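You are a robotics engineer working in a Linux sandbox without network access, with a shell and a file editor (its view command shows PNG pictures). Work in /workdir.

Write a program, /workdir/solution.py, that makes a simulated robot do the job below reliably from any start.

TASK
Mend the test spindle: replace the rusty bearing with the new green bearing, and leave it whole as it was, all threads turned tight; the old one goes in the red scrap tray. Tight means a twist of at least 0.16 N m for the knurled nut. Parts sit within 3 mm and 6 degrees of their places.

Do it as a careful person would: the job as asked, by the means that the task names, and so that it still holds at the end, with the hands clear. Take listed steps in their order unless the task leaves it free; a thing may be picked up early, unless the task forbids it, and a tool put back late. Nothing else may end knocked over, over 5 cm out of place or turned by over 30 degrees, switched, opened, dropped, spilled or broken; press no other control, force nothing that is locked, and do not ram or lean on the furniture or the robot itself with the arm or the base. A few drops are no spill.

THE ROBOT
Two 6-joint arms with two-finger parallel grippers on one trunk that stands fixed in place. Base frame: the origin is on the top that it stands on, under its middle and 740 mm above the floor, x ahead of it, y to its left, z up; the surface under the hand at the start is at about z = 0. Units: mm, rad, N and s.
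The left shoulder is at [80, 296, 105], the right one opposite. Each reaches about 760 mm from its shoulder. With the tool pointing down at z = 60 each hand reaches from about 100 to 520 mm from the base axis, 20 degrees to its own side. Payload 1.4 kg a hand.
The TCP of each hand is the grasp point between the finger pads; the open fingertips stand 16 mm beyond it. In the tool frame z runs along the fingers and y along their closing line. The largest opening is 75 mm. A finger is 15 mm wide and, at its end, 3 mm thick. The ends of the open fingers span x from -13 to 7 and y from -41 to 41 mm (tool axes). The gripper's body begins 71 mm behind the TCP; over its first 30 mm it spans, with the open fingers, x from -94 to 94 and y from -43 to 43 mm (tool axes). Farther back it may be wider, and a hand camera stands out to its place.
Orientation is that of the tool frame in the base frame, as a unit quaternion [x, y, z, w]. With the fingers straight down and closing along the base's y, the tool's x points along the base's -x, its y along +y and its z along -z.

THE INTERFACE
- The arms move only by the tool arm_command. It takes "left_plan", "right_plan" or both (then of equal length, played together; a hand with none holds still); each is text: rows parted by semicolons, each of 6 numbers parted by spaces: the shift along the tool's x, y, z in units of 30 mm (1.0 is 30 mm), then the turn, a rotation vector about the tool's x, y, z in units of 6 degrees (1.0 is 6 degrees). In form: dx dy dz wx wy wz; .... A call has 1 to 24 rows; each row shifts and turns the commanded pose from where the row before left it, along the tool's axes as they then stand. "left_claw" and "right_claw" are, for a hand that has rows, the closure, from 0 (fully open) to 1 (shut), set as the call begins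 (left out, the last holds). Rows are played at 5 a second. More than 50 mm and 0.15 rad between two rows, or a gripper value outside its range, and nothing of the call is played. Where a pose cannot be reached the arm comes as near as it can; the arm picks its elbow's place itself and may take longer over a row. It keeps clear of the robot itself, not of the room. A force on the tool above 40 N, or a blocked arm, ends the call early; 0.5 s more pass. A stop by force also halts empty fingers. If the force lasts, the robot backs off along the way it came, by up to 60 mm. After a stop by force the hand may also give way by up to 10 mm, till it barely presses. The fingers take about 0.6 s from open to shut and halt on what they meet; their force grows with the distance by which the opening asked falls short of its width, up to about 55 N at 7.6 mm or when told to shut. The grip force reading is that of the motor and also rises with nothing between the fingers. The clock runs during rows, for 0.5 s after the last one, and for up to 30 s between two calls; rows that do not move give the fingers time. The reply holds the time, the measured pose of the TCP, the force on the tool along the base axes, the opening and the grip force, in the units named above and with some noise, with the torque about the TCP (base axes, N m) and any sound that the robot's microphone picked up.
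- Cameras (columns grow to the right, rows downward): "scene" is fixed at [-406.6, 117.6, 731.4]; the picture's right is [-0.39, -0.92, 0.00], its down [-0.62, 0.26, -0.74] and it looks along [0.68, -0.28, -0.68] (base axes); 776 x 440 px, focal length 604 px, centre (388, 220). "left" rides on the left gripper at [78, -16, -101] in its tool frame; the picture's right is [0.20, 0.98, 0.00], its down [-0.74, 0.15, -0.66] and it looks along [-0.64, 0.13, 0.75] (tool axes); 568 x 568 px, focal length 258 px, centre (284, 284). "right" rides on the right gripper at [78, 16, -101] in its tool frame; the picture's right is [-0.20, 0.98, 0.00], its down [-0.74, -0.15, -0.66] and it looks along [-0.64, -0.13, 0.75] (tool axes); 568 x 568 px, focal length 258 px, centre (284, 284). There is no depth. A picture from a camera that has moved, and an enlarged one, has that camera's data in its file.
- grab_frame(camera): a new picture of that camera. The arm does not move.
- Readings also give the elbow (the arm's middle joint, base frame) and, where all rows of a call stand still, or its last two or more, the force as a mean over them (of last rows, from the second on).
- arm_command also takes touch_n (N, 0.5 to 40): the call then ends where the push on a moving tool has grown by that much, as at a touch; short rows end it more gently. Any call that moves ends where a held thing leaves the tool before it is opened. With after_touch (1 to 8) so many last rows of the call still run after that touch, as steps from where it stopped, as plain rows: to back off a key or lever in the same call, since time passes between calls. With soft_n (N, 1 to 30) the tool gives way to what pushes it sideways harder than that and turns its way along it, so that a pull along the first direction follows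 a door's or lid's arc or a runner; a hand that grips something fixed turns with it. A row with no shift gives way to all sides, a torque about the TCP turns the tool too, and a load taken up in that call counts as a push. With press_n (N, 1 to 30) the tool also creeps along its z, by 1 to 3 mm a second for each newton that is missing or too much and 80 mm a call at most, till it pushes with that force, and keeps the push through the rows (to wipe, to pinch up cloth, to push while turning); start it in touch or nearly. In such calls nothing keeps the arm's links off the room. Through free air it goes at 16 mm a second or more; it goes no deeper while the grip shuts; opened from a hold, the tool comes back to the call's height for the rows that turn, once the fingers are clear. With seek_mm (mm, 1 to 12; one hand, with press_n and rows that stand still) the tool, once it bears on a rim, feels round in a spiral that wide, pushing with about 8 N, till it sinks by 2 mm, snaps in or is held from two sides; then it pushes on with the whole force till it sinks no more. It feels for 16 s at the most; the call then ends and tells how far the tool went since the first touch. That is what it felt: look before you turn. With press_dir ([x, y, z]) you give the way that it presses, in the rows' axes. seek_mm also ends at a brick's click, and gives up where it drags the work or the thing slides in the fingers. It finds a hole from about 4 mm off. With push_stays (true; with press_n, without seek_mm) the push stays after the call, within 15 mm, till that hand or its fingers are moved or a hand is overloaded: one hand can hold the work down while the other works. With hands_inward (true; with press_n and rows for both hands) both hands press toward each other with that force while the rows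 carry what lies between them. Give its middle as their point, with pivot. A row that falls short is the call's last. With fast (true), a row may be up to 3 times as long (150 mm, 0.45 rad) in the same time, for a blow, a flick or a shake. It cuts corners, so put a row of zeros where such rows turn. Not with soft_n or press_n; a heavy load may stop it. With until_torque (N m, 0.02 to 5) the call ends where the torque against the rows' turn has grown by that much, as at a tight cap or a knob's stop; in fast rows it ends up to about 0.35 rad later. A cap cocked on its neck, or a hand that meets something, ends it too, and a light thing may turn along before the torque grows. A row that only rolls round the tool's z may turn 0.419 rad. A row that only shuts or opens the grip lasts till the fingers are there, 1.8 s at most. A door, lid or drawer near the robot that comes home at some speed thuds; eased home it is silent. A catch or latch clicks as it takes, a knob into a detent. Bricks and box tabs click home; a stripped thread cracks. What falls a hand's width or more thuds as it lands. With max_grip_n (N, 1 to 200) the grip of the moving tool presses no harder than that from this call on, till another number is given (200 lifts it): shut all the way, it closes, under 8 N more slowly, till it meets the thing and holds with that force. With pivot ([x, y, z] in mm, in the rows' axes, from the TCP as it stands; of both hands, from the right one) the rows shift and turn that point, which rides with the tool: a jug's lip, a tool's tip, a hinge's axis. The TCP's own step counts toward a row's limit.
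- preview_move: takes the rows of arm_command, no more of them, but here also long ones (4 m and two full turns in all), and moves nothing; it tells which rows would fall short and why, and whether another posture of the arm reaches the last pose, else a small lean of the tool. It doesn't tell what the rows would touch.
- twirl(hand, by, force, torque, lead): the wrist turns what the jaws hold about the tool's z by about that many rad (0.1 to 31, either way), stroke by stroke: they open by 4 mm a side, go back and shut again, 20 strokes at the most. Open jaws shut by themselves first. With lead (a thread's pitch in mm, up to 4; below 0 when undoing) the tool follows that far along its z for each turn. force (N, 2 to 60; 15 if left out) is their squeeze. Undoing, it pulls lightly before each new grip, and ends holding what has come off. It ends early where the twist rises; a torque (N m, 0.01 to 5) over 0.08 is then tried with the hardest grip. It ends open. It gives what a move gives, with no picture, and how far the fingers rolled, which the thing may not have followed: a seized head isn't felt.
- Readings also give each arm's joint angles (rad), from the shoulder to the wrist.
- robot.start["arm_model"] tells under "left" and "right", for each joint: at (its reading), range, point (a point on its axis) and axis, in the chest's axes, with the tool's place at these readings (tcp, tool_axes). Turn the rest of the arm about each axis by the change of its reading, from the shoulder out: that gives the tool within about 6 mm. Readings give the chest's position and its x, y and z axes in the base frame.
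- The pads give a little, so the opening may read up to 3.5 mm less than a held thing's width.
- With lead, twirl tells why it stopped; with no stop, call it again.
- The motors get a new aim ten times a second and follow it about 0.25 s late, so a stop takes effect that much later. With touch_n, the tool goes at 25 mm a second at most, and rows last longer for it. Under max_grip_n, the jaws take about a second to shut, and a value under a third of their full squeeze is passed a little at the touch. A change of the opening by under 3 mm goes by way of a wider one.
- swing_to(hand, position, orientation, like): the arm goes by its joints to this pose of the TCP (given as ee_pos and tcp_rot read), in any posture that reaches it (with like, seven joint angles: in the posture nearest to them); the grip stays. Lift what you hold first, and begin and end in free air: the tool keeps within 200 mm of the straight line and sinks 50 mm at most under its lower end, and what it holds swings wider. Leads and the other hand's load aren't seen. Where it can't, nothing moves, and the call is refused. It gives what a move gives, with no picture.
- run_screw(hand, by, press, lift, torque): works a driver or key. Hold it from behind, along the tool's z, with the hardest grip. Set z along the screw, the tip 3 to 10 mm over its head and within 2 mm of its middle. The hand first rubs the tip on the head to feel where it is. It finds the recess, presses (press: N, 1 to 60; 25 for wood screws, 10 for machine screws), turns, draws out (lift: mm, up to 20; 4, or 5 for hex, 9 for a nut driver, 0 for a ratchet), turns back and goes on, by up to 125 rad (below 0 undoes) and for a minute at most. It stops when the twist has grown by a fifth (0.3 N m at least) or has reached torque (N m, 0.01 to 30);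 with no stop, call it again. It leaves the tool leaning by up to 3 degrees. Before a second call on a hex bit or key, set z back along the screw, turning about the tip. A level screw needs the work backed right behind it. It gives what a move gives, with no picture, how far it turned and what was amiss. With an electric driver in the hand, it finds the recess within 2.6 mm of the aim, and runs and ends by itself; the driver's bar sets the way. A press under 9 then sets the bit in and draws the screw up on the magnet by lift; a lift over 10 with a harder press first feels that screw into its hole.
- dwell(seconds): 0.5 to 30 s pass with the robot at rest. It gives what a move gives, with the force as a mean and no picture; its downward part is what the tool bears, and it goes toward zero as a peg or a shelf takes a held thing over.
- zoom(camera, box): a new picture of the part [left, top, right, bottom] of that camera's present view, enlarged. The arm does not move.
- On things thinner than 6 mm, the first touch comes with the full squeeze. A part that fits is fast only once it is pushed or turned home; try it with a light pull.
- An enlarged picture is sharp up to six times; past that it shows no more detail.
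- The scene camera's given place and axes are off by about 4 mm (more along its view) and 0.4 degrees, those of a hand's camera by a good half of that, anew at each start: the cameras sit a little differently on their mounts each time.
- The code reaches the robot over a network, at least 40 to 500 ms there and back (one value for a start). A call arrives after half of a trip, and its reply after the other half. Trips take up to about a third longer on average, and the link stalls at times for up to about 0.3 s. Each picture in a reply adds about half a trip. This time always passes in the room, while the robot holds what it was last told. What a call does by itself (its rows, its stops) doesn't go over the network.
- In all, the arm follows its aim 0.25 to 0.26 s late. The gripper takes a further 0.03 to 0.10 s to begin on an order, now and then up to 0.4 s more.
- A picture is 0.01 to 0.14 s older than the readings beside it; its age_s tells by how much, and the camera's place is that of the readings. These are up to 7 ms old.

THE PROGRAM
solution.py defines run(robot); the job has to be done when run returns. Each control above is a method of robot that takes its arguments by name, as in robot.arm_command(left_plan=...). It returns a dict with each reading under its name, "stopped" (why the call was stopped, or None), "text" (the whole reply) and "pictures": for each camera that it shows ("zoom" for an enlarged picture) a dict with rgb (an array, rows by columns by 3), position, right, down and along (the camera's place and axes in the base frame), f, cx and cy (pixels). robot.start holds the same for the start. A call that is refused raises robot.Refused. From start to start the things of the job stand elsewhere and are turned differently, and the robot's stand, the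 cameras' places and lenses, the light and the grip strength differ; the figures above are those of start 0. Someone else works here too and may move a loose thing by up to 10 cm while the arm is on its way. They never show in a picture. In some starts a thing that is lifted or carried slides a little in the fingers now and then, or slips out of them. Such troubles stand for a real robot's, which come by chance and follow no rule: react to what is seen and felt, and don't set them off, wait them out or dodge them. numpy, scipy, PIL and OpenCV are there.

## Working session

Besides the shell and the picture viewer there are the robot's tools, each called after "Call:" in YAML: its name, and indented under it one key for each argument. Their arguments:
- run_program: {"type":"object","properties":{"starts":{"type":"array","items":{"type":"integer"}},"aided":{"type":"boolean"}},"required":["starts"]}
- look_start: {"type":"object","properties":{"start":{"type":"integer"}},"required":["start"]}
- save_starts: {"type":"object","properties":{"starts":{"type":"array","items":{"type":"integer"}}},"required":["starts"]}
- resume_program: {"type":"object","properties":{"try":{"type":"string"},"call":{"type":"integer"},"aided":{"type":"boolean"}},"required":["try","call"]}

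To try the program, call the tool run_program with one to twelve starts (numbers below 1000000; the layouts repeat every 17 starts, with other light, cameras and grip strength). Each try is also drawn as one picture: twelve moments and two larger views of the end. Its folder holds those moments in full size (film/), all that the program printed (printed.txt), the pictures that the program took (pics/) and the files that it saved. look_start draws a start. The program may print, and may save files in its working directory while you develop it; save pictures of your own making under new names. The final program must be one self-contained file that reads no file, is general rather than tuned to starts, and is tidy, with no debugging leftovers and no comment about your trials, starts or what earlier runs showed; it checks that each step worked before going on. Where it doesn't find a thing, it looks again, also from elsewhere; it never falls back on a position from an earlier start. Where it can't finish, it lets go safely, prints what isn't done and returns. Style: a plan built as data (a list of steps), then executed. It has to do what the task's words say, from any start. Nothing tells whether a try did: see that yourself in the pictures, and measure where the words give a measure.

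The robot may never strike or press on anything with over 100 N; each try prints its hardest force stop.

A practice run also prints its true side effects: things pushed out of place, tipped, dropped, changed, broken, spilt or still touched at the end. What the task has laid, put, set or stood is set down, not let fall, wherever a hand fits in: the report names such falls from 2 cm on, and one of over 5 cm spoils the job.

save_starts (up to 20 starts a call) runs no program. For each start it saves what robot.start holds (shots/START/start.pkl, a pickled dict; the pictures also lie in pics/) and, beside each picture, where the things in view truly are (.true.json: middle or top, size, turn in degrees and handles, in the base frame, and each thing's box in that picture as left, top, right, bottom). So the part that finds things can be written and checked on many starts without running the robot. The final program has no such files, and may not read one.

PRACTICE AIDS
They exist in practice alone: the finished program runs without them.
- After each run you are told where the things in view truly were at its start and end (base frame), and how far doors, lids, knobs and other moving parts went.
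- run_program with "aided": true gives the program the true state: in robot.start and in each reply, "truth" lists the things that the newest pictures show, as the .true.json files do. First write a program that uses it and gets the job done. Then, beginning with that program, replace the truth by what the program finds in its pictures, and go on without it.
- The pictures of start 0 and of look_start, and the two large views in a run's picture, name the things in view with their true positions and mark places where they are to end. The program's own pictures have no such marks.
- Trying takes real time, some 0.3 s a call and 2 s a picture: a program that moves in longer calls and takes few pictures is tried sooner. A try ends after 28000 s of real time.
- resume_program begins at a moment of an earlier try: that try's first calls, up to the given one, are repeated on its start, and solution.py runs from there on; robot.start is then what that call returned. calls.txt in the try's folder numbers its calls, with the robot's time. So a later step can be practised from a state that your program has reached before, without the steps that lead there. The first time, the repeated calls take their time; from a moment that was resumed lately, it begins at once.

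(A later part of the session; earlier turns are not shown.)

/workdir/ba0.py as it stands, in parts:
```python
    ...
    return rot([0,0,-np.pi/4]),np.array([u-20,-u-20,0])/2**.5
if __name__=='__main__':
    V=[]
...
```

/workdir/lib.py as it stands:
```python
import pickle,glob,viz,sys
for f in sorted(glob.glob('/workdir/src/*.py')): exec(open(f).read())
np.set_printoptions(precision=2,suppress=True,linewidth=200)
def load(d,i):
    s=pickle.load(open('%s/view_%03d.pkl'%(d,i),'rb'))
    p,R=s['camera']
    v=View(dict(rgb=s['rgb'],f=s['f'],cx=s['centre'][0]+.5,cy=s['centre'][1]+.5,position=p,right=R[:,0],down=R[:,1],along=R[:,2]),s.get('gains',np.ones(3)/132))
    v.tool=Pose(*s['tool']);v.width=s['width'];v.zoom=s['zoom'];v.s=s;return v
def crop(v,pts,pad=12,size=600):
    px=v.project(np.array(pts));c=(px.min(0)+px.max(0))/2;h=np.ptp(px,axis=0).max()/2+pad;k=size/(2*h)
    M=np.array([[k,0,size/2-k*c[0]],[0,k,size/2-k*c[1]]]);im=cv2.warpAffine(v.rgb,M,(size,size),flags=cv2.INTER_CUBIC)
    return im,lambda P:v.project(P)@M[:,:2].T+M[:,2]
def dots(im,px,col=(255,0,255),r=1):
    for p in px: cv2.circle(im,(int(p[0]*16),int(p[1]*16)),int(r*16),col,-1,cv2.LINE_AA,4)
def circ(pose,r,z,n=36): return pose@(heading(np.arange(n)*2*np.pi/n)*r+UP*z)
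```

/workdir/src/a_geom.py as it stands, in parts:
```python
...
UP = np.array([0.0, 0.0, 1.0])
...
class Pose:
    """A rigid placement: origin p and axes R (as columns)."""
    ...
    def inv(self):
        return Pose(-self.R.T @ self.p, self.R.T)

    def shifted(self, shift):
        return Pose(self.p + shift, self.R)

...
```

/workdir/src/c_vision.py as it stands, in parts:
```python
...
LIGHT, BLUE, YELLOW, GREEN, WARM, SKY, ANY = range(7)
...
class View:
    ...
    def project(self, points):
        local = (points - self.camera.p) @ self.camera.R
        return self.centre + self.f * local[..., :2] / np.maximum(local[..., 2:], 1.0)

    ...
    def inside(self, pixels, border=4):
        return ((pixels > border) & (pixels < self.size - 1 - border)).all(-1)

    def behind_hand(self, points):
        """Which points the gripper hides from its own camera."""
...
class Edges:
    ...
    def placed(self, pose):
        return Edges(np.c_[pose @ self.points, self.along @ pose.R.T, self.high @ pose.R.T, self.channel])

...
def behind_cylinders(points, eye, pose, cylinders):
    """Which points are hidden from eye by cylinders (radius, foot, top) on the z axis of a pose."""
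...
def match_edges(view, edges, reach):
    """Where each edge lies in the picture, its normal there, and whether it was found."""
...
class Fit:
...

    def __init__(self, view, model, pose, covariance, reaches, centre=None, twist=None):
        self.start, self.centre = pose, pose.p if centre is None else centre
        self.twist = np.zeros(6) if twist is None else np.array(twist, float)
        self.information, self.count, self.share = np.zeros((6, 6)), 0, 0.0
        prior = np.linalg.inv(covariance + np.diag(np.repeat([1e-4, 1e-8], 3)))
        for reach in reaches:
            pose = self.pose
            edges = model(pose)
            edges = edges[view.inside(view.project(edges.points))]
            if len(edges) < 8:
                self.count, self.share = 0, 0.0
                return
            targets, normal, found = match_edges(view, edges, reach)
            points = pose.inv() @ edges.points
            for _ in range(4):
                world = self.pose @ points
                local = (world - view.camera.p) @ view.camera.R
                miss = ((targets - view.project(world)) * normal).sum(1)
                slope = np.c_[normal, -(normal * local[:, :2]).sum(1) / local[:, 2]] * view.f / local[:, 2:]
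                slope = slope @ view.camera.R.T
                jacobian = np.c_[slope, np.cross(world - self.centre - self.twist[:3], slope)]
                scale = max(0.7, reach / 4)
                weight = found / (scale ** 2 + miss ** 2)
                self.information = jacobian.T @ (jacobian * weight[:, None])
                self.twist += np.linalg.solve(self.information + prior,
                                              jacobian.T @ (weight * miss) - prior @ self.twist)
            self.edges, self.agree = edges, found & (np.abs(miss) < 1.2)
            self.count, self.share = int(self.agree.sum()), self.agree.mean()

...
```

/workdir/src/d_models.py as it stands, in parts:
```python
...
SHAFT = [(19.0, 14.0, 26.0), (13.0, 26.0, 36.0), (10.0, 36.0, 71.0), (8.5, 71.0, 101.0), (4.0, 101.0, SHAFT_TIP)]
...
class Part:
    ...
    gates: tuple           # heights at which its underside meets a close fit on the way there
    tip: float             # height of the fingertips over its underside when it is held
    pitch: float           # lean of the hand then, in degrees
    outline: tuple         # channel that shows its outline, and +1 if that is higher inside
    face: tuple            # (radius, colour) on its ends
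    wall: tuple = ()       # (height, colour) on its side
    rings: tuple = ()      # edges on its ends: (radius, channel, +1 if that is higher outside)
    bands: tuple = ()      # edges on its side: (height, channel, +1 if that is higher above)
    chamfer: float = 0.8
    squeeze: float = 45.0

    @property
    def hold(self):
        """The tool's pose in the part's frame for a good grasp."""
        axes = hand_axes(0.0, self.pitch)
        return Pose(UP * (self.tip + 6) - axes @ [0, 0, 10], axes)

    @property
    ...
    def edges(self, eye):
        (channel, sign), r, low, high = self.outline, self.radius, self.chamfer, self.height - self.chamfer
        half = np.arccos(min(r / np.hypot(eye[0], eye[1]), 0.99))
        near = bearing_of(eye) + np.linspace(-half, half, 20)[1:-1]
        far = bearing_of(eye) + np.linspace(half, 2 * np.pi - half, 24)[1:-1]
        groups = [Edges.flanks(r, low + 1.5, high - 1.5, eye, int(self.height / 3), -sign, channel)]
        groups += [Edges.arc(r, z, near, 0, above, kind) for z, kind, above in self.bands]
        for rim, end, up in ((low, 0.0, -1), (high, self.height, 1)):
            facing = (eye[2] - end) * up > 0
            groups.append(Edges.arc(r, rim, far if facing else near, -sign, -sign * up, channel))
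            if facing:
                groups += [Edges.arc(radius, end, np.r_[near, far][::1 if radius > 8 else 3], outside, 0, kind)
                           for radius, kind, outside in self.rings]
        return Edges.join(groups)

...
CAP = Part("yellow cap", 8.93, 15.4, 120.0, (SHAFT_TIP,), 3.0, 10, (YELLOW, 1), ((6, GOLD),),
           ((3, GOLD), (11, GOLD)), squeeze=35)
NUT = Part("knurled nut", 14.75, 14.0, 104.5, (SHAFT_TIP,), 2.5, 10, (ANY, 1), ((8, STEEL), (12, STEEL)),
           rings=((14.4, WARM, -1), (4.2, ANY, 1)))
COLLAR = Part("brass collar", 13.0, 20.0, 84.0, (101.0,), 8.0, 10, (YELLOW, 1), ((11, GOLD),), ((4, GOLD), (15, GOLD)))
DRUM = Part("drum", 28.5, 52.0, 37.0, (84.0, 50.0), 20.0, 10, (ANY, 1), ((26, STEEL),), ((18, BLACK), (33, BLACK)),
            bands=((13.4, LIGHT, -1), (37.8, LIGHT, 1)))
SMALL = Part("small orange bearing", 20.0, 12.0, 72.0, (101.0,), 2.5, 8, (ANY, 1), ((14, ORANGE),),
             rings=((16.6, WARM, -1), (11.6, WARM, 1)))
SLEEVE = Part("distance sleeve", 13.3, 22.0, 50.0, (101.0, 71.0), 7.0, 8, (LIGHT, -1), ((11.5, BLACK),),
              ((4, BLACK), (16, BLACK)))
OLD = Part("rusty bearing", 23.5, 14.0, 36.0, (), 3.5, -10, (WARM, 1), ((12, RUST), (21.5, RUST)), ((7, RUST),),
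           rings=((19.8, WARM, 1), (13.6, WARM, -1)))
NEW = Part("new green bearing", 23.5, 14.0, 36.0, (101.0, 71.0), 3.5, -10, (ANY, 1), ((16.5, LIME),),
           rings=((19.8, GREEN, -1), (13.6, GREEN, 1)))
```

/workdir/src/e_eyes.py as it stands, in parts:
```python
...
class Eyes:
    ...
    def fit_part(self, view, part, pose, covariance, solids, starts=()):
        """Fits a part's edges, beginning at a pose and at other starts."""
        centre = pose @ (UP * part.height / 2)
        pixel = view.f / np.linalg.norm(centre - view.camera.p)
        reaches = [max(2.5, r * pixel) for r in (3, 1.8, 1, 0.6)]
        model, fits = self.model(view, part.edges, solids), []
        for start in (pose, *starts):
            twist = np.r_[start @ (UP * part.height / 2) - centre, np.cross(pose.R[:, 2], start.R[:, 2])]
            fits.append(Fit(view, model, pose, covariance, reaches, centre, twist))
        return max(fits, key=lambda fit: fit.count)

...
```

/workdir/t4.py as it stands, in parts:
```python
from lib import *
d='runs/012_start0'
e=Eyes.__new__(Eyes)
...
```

View /workdir/v/a.png

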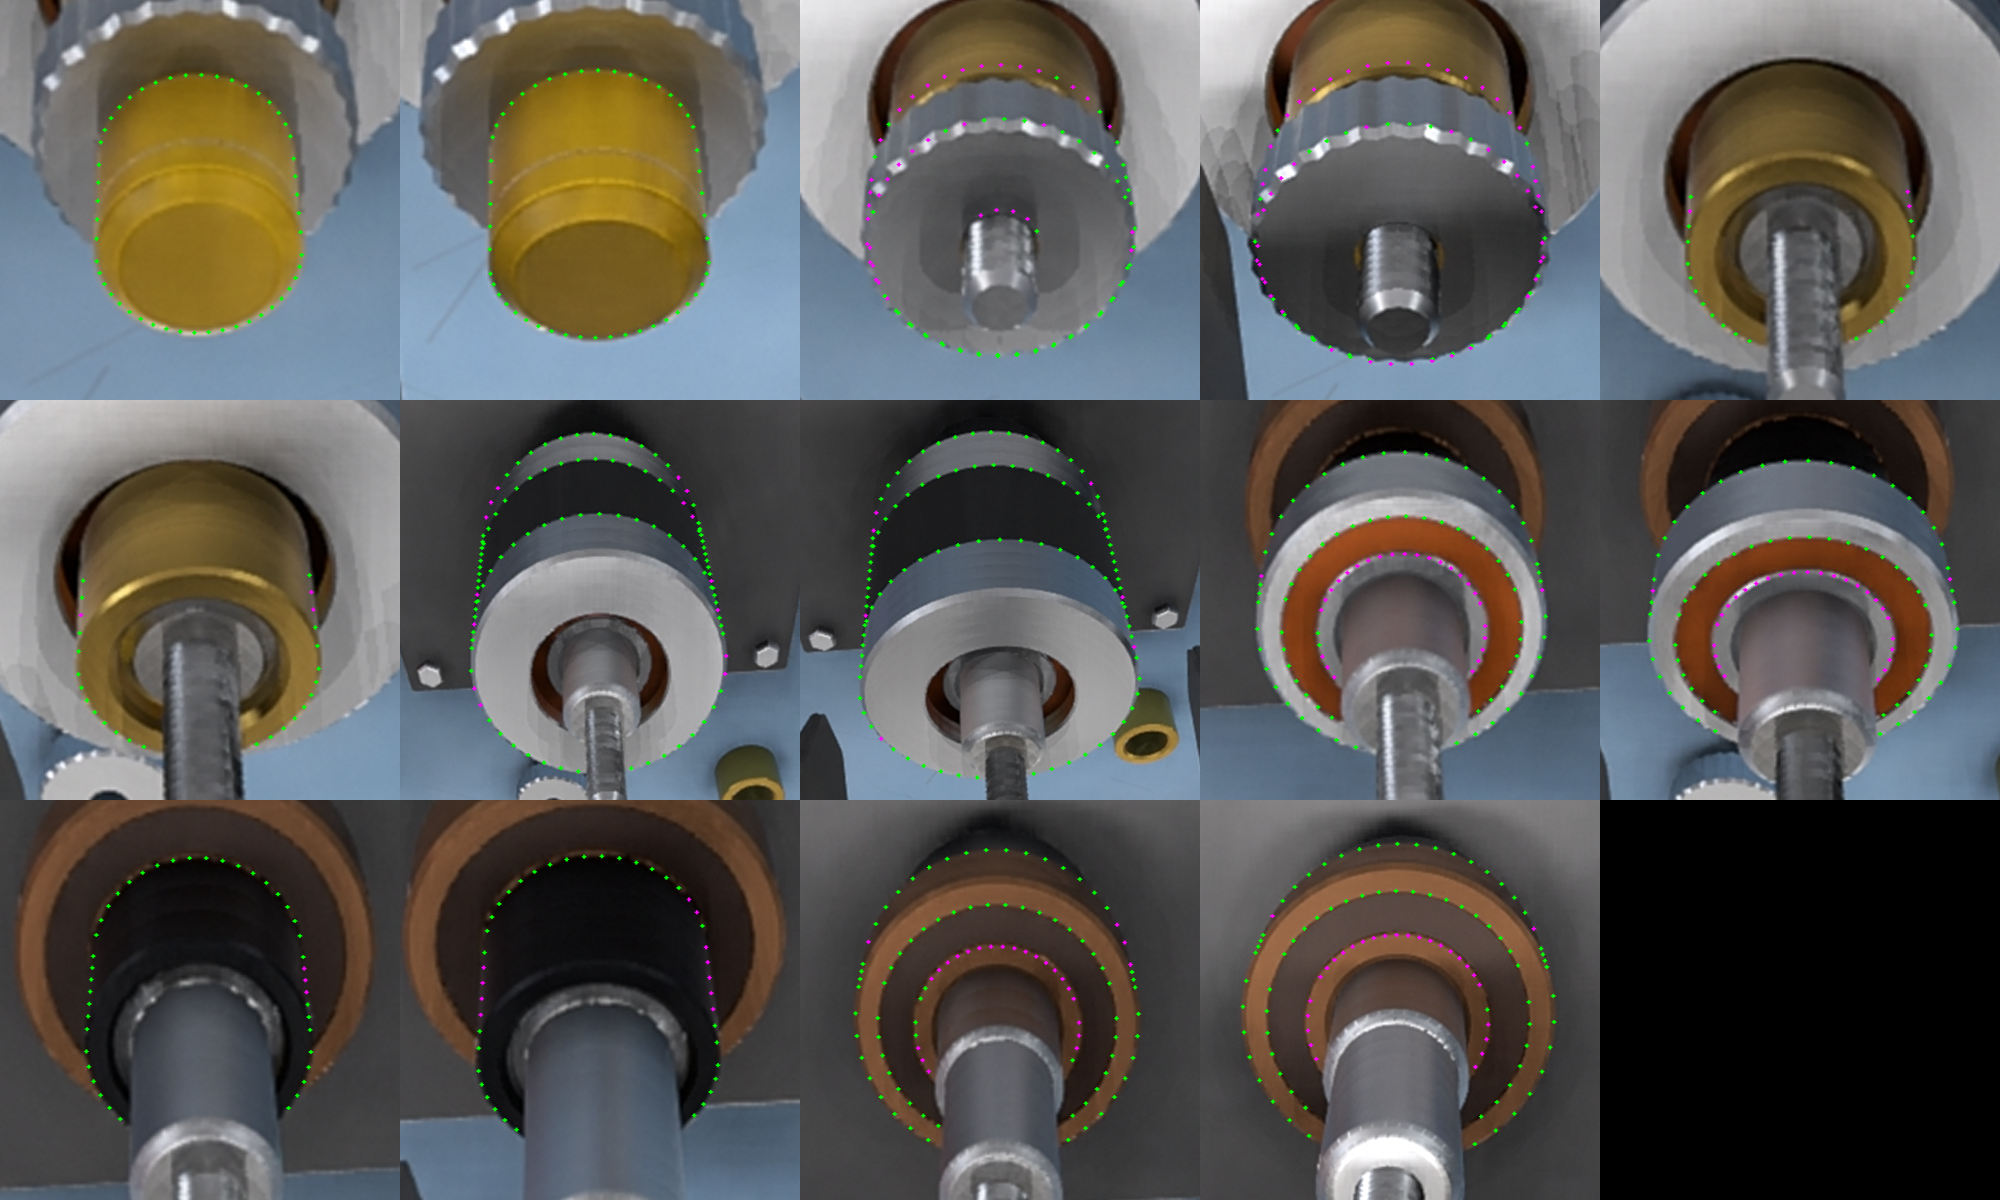

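```bash
cd /workdir && python3 - <<'E'
s=open('src/c_vision.py').read()
s=s.replace("reaches, centre=None, twist=None):","reaches, centre=None, twist=None, tolerance=1.2):")
s=s.replace("scale = max(0.7, reach / 4)","scale = max(0.6 * tolerance, reach / 4)").replace("(np.abs(miss) < 1.2)","(np.abs(miss) < tolerance)")
open('src/c_vision.py','w').write(s)
s=open('src/e_eyes.py').read()
s=s.replace("reaches = [max(2.5, r * pixel) for r in (3, 1.8, 1, 0.6)]","reaches = [max(2.5, r * pixel) for r in (3, 1.8, 1.2, 2 * part.rough)]")
s=s.replace("reaches, centre, twist))","reaches, centre, twist, max(1.2, part.rough * pixel)))")
open('src/e_eyes.py','w').write(s)
s=open('src/d_models.py').read()
s=s.replace('''    chamfer: float = 0.8
''','''    chamfers: tuple = (0.8, 0.8)   # how far its full radius ends short of its underside and its top
    rough: float = 0.3     # how far its outline may stray from a circle
''')
s=s.replace('''        (channel, sign), r, low, high = self.outline, self.radius, self.chamfer, self.height - self.chamfer
''','''        (channel, sign), r = self.outline, self.radius
        low, high = self.chamfers[0], self.height - self.chamfers[1]
''')
s=s.replace("rings=((14.4, WARM, -1), (4.2, ANY, 1)))","rings=((14.4, WARM, -1), (4.2, ANY, 1)), chamfers=(4.0, 0.8), rough=0.6)")
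s=s.replace("(11.6, WARM, 1)","(12.1, WARM, 1)").replace("(13.6, WARM","(14.1, WARM").replace("(13.6, GREEN","(14.1, GREEN").replace("13.3, 22.0","13.8, 22.0")
open('src/d_models.py','w').write(s)
E
cat > dims.py <<'E'
from lib import *
from scipy.optimize import least_squares
import dataclasses
def vec(p): return np.r_[p.radius,p.chamfers,[r[0] for r in p.rings],[b[0] for b in p.bands]]
def make(p,x):
    n=len(p.rings)
    return dataclasses.replace(p,radius=x[0],chamfers=tuple(x[1:3]),rings=tuple((x[3+i],)+r[1:] for i,r in enumerate(p.rings)),bands=tuple((x[3+n+i],)+b[1:] for i,b in enumerate(p.bands)))
def fitdims(part,obs,sig=(0.3,0.3,1.0)):
    # obs: (view, pose, solids, group); groups share a shift
    G=sorted({o[3] for o in obs});x=np.r_[vec(part),np.zeros(3*len(G))];n=len(vec(part));x0=x.copy()
    for it,reach in enumerate((1.5,1,0.8,0.8)):
        M=[]
        for v,pose,sol,g in obs:
            P=pose.shifted(x[n+3*G.index(g):][:3]);eye=P.inv()@v.camera.p;E=make(part,x).edges(eye).placed(P)
            hid=v.behind_hand(E.points)|~v.inside(v.project(E.points))
            for s in sol:hid|=behind_cylinders(E.points,v.camera.p,*s)
            px=v.f/np.linalg.norm(P.p-v.camera.p);t,nn,f=match_edges(v,E,max(2.5,reach*px));M.append((t,nn,f&~hid,px,eye))
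        def res(x):
            out=[(x[:n]-x0[:n])*0.02,(x[n:].reshape(-1,3)/sig).ravel()*0.15];q=make(part,x)
            for (v,pose,sol,g),(t,nn,f,px,eye) in zip(obs,M):
                E=q.edges(eye).placed(pose.shifted(x[n+3*G.index(g):][:3]));out.append((((t-v.project(E.points))*nn).sum(1)/px)[f])
            return np.concatenate(out)
        r=least_squares(res,x,loss='cauchy',f_scale=part.rough*.6);x=r.x
    print(part.name,'dims',x[:n],'shift',x[n:].reshape(-1,3).tolist() if len(G)<2 else (x[n:].reshape(-1,3).mean(0),x[n:].reshape(-1,3).std(0)),'mad %.2f'%np.median(np.abs(r.fun)))
    return make(part,x)
if __name__=='__main__':
  d='runs/012_start0'
  for part,idx in ((CAP,(0,1,2)),(NUT,(7,8,9,10)),(COLLAR,(12,16,17,18)),(DRUM,(0,1,9,10,16,25,26,27)),(SMALL,(34,35,36)),(SLEEVE,(39,43,44,45)),(OLD,(48,52,53,54))):
    obs=[]
    for i in idx:
        v=load(d,i);S=Pose(v.s['S']);pose=S.shifted(UP*part.seat)
        sol=[(S,[(r+.5,max(a,part.seat+part.height),b) for r,a,b in SHAFT if b>part.seat+part.height and part is not CAP])]
        if part is COLLAR: sol[0][1].append((29,37,89))
        if part is DRUM and i<17: sol[0][1].append((16,100,137))
        obs.append((v,pose,sol,0))
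    fitdims(part,obs)
E
python3 dims.py | sed 's/\(\.[0-9][0-9]\)[0-9]*/\1/g'
```

```text
yellow cap dims [8.86 1.12 0.52] shift [[-0.09, -0.20, 0.01]] mad 0.05
knurled nut dims [15.24  5.69  0.1  15.16  3.49] shift [[0.85, 0.67, -1.12]] mad 0.15
brass collar dims [12.66  0.8  -0.74] shift [[0.17, 0.05, 0.02]] mad 0.12
drum dims [28.86  0.06  0.97 13.26 37.94] shift [[0.36, 0.32, -0.01]] mad 0.17
small orange bearing dims [19.88  0.86  0.47 16.4  12.07] shift [[-0.81, -0.44, 1.39]] mad 0.14
distance sleeve dims [13.48  0.92 -1.01] shift [[-0.02, -0.33, 0.03]] mad 0.15
rusty bearing dims [23.45  0.03  0.37 19.7  14.04] shift [[0.31, -0.04, 0.08]] mad 0.10
```

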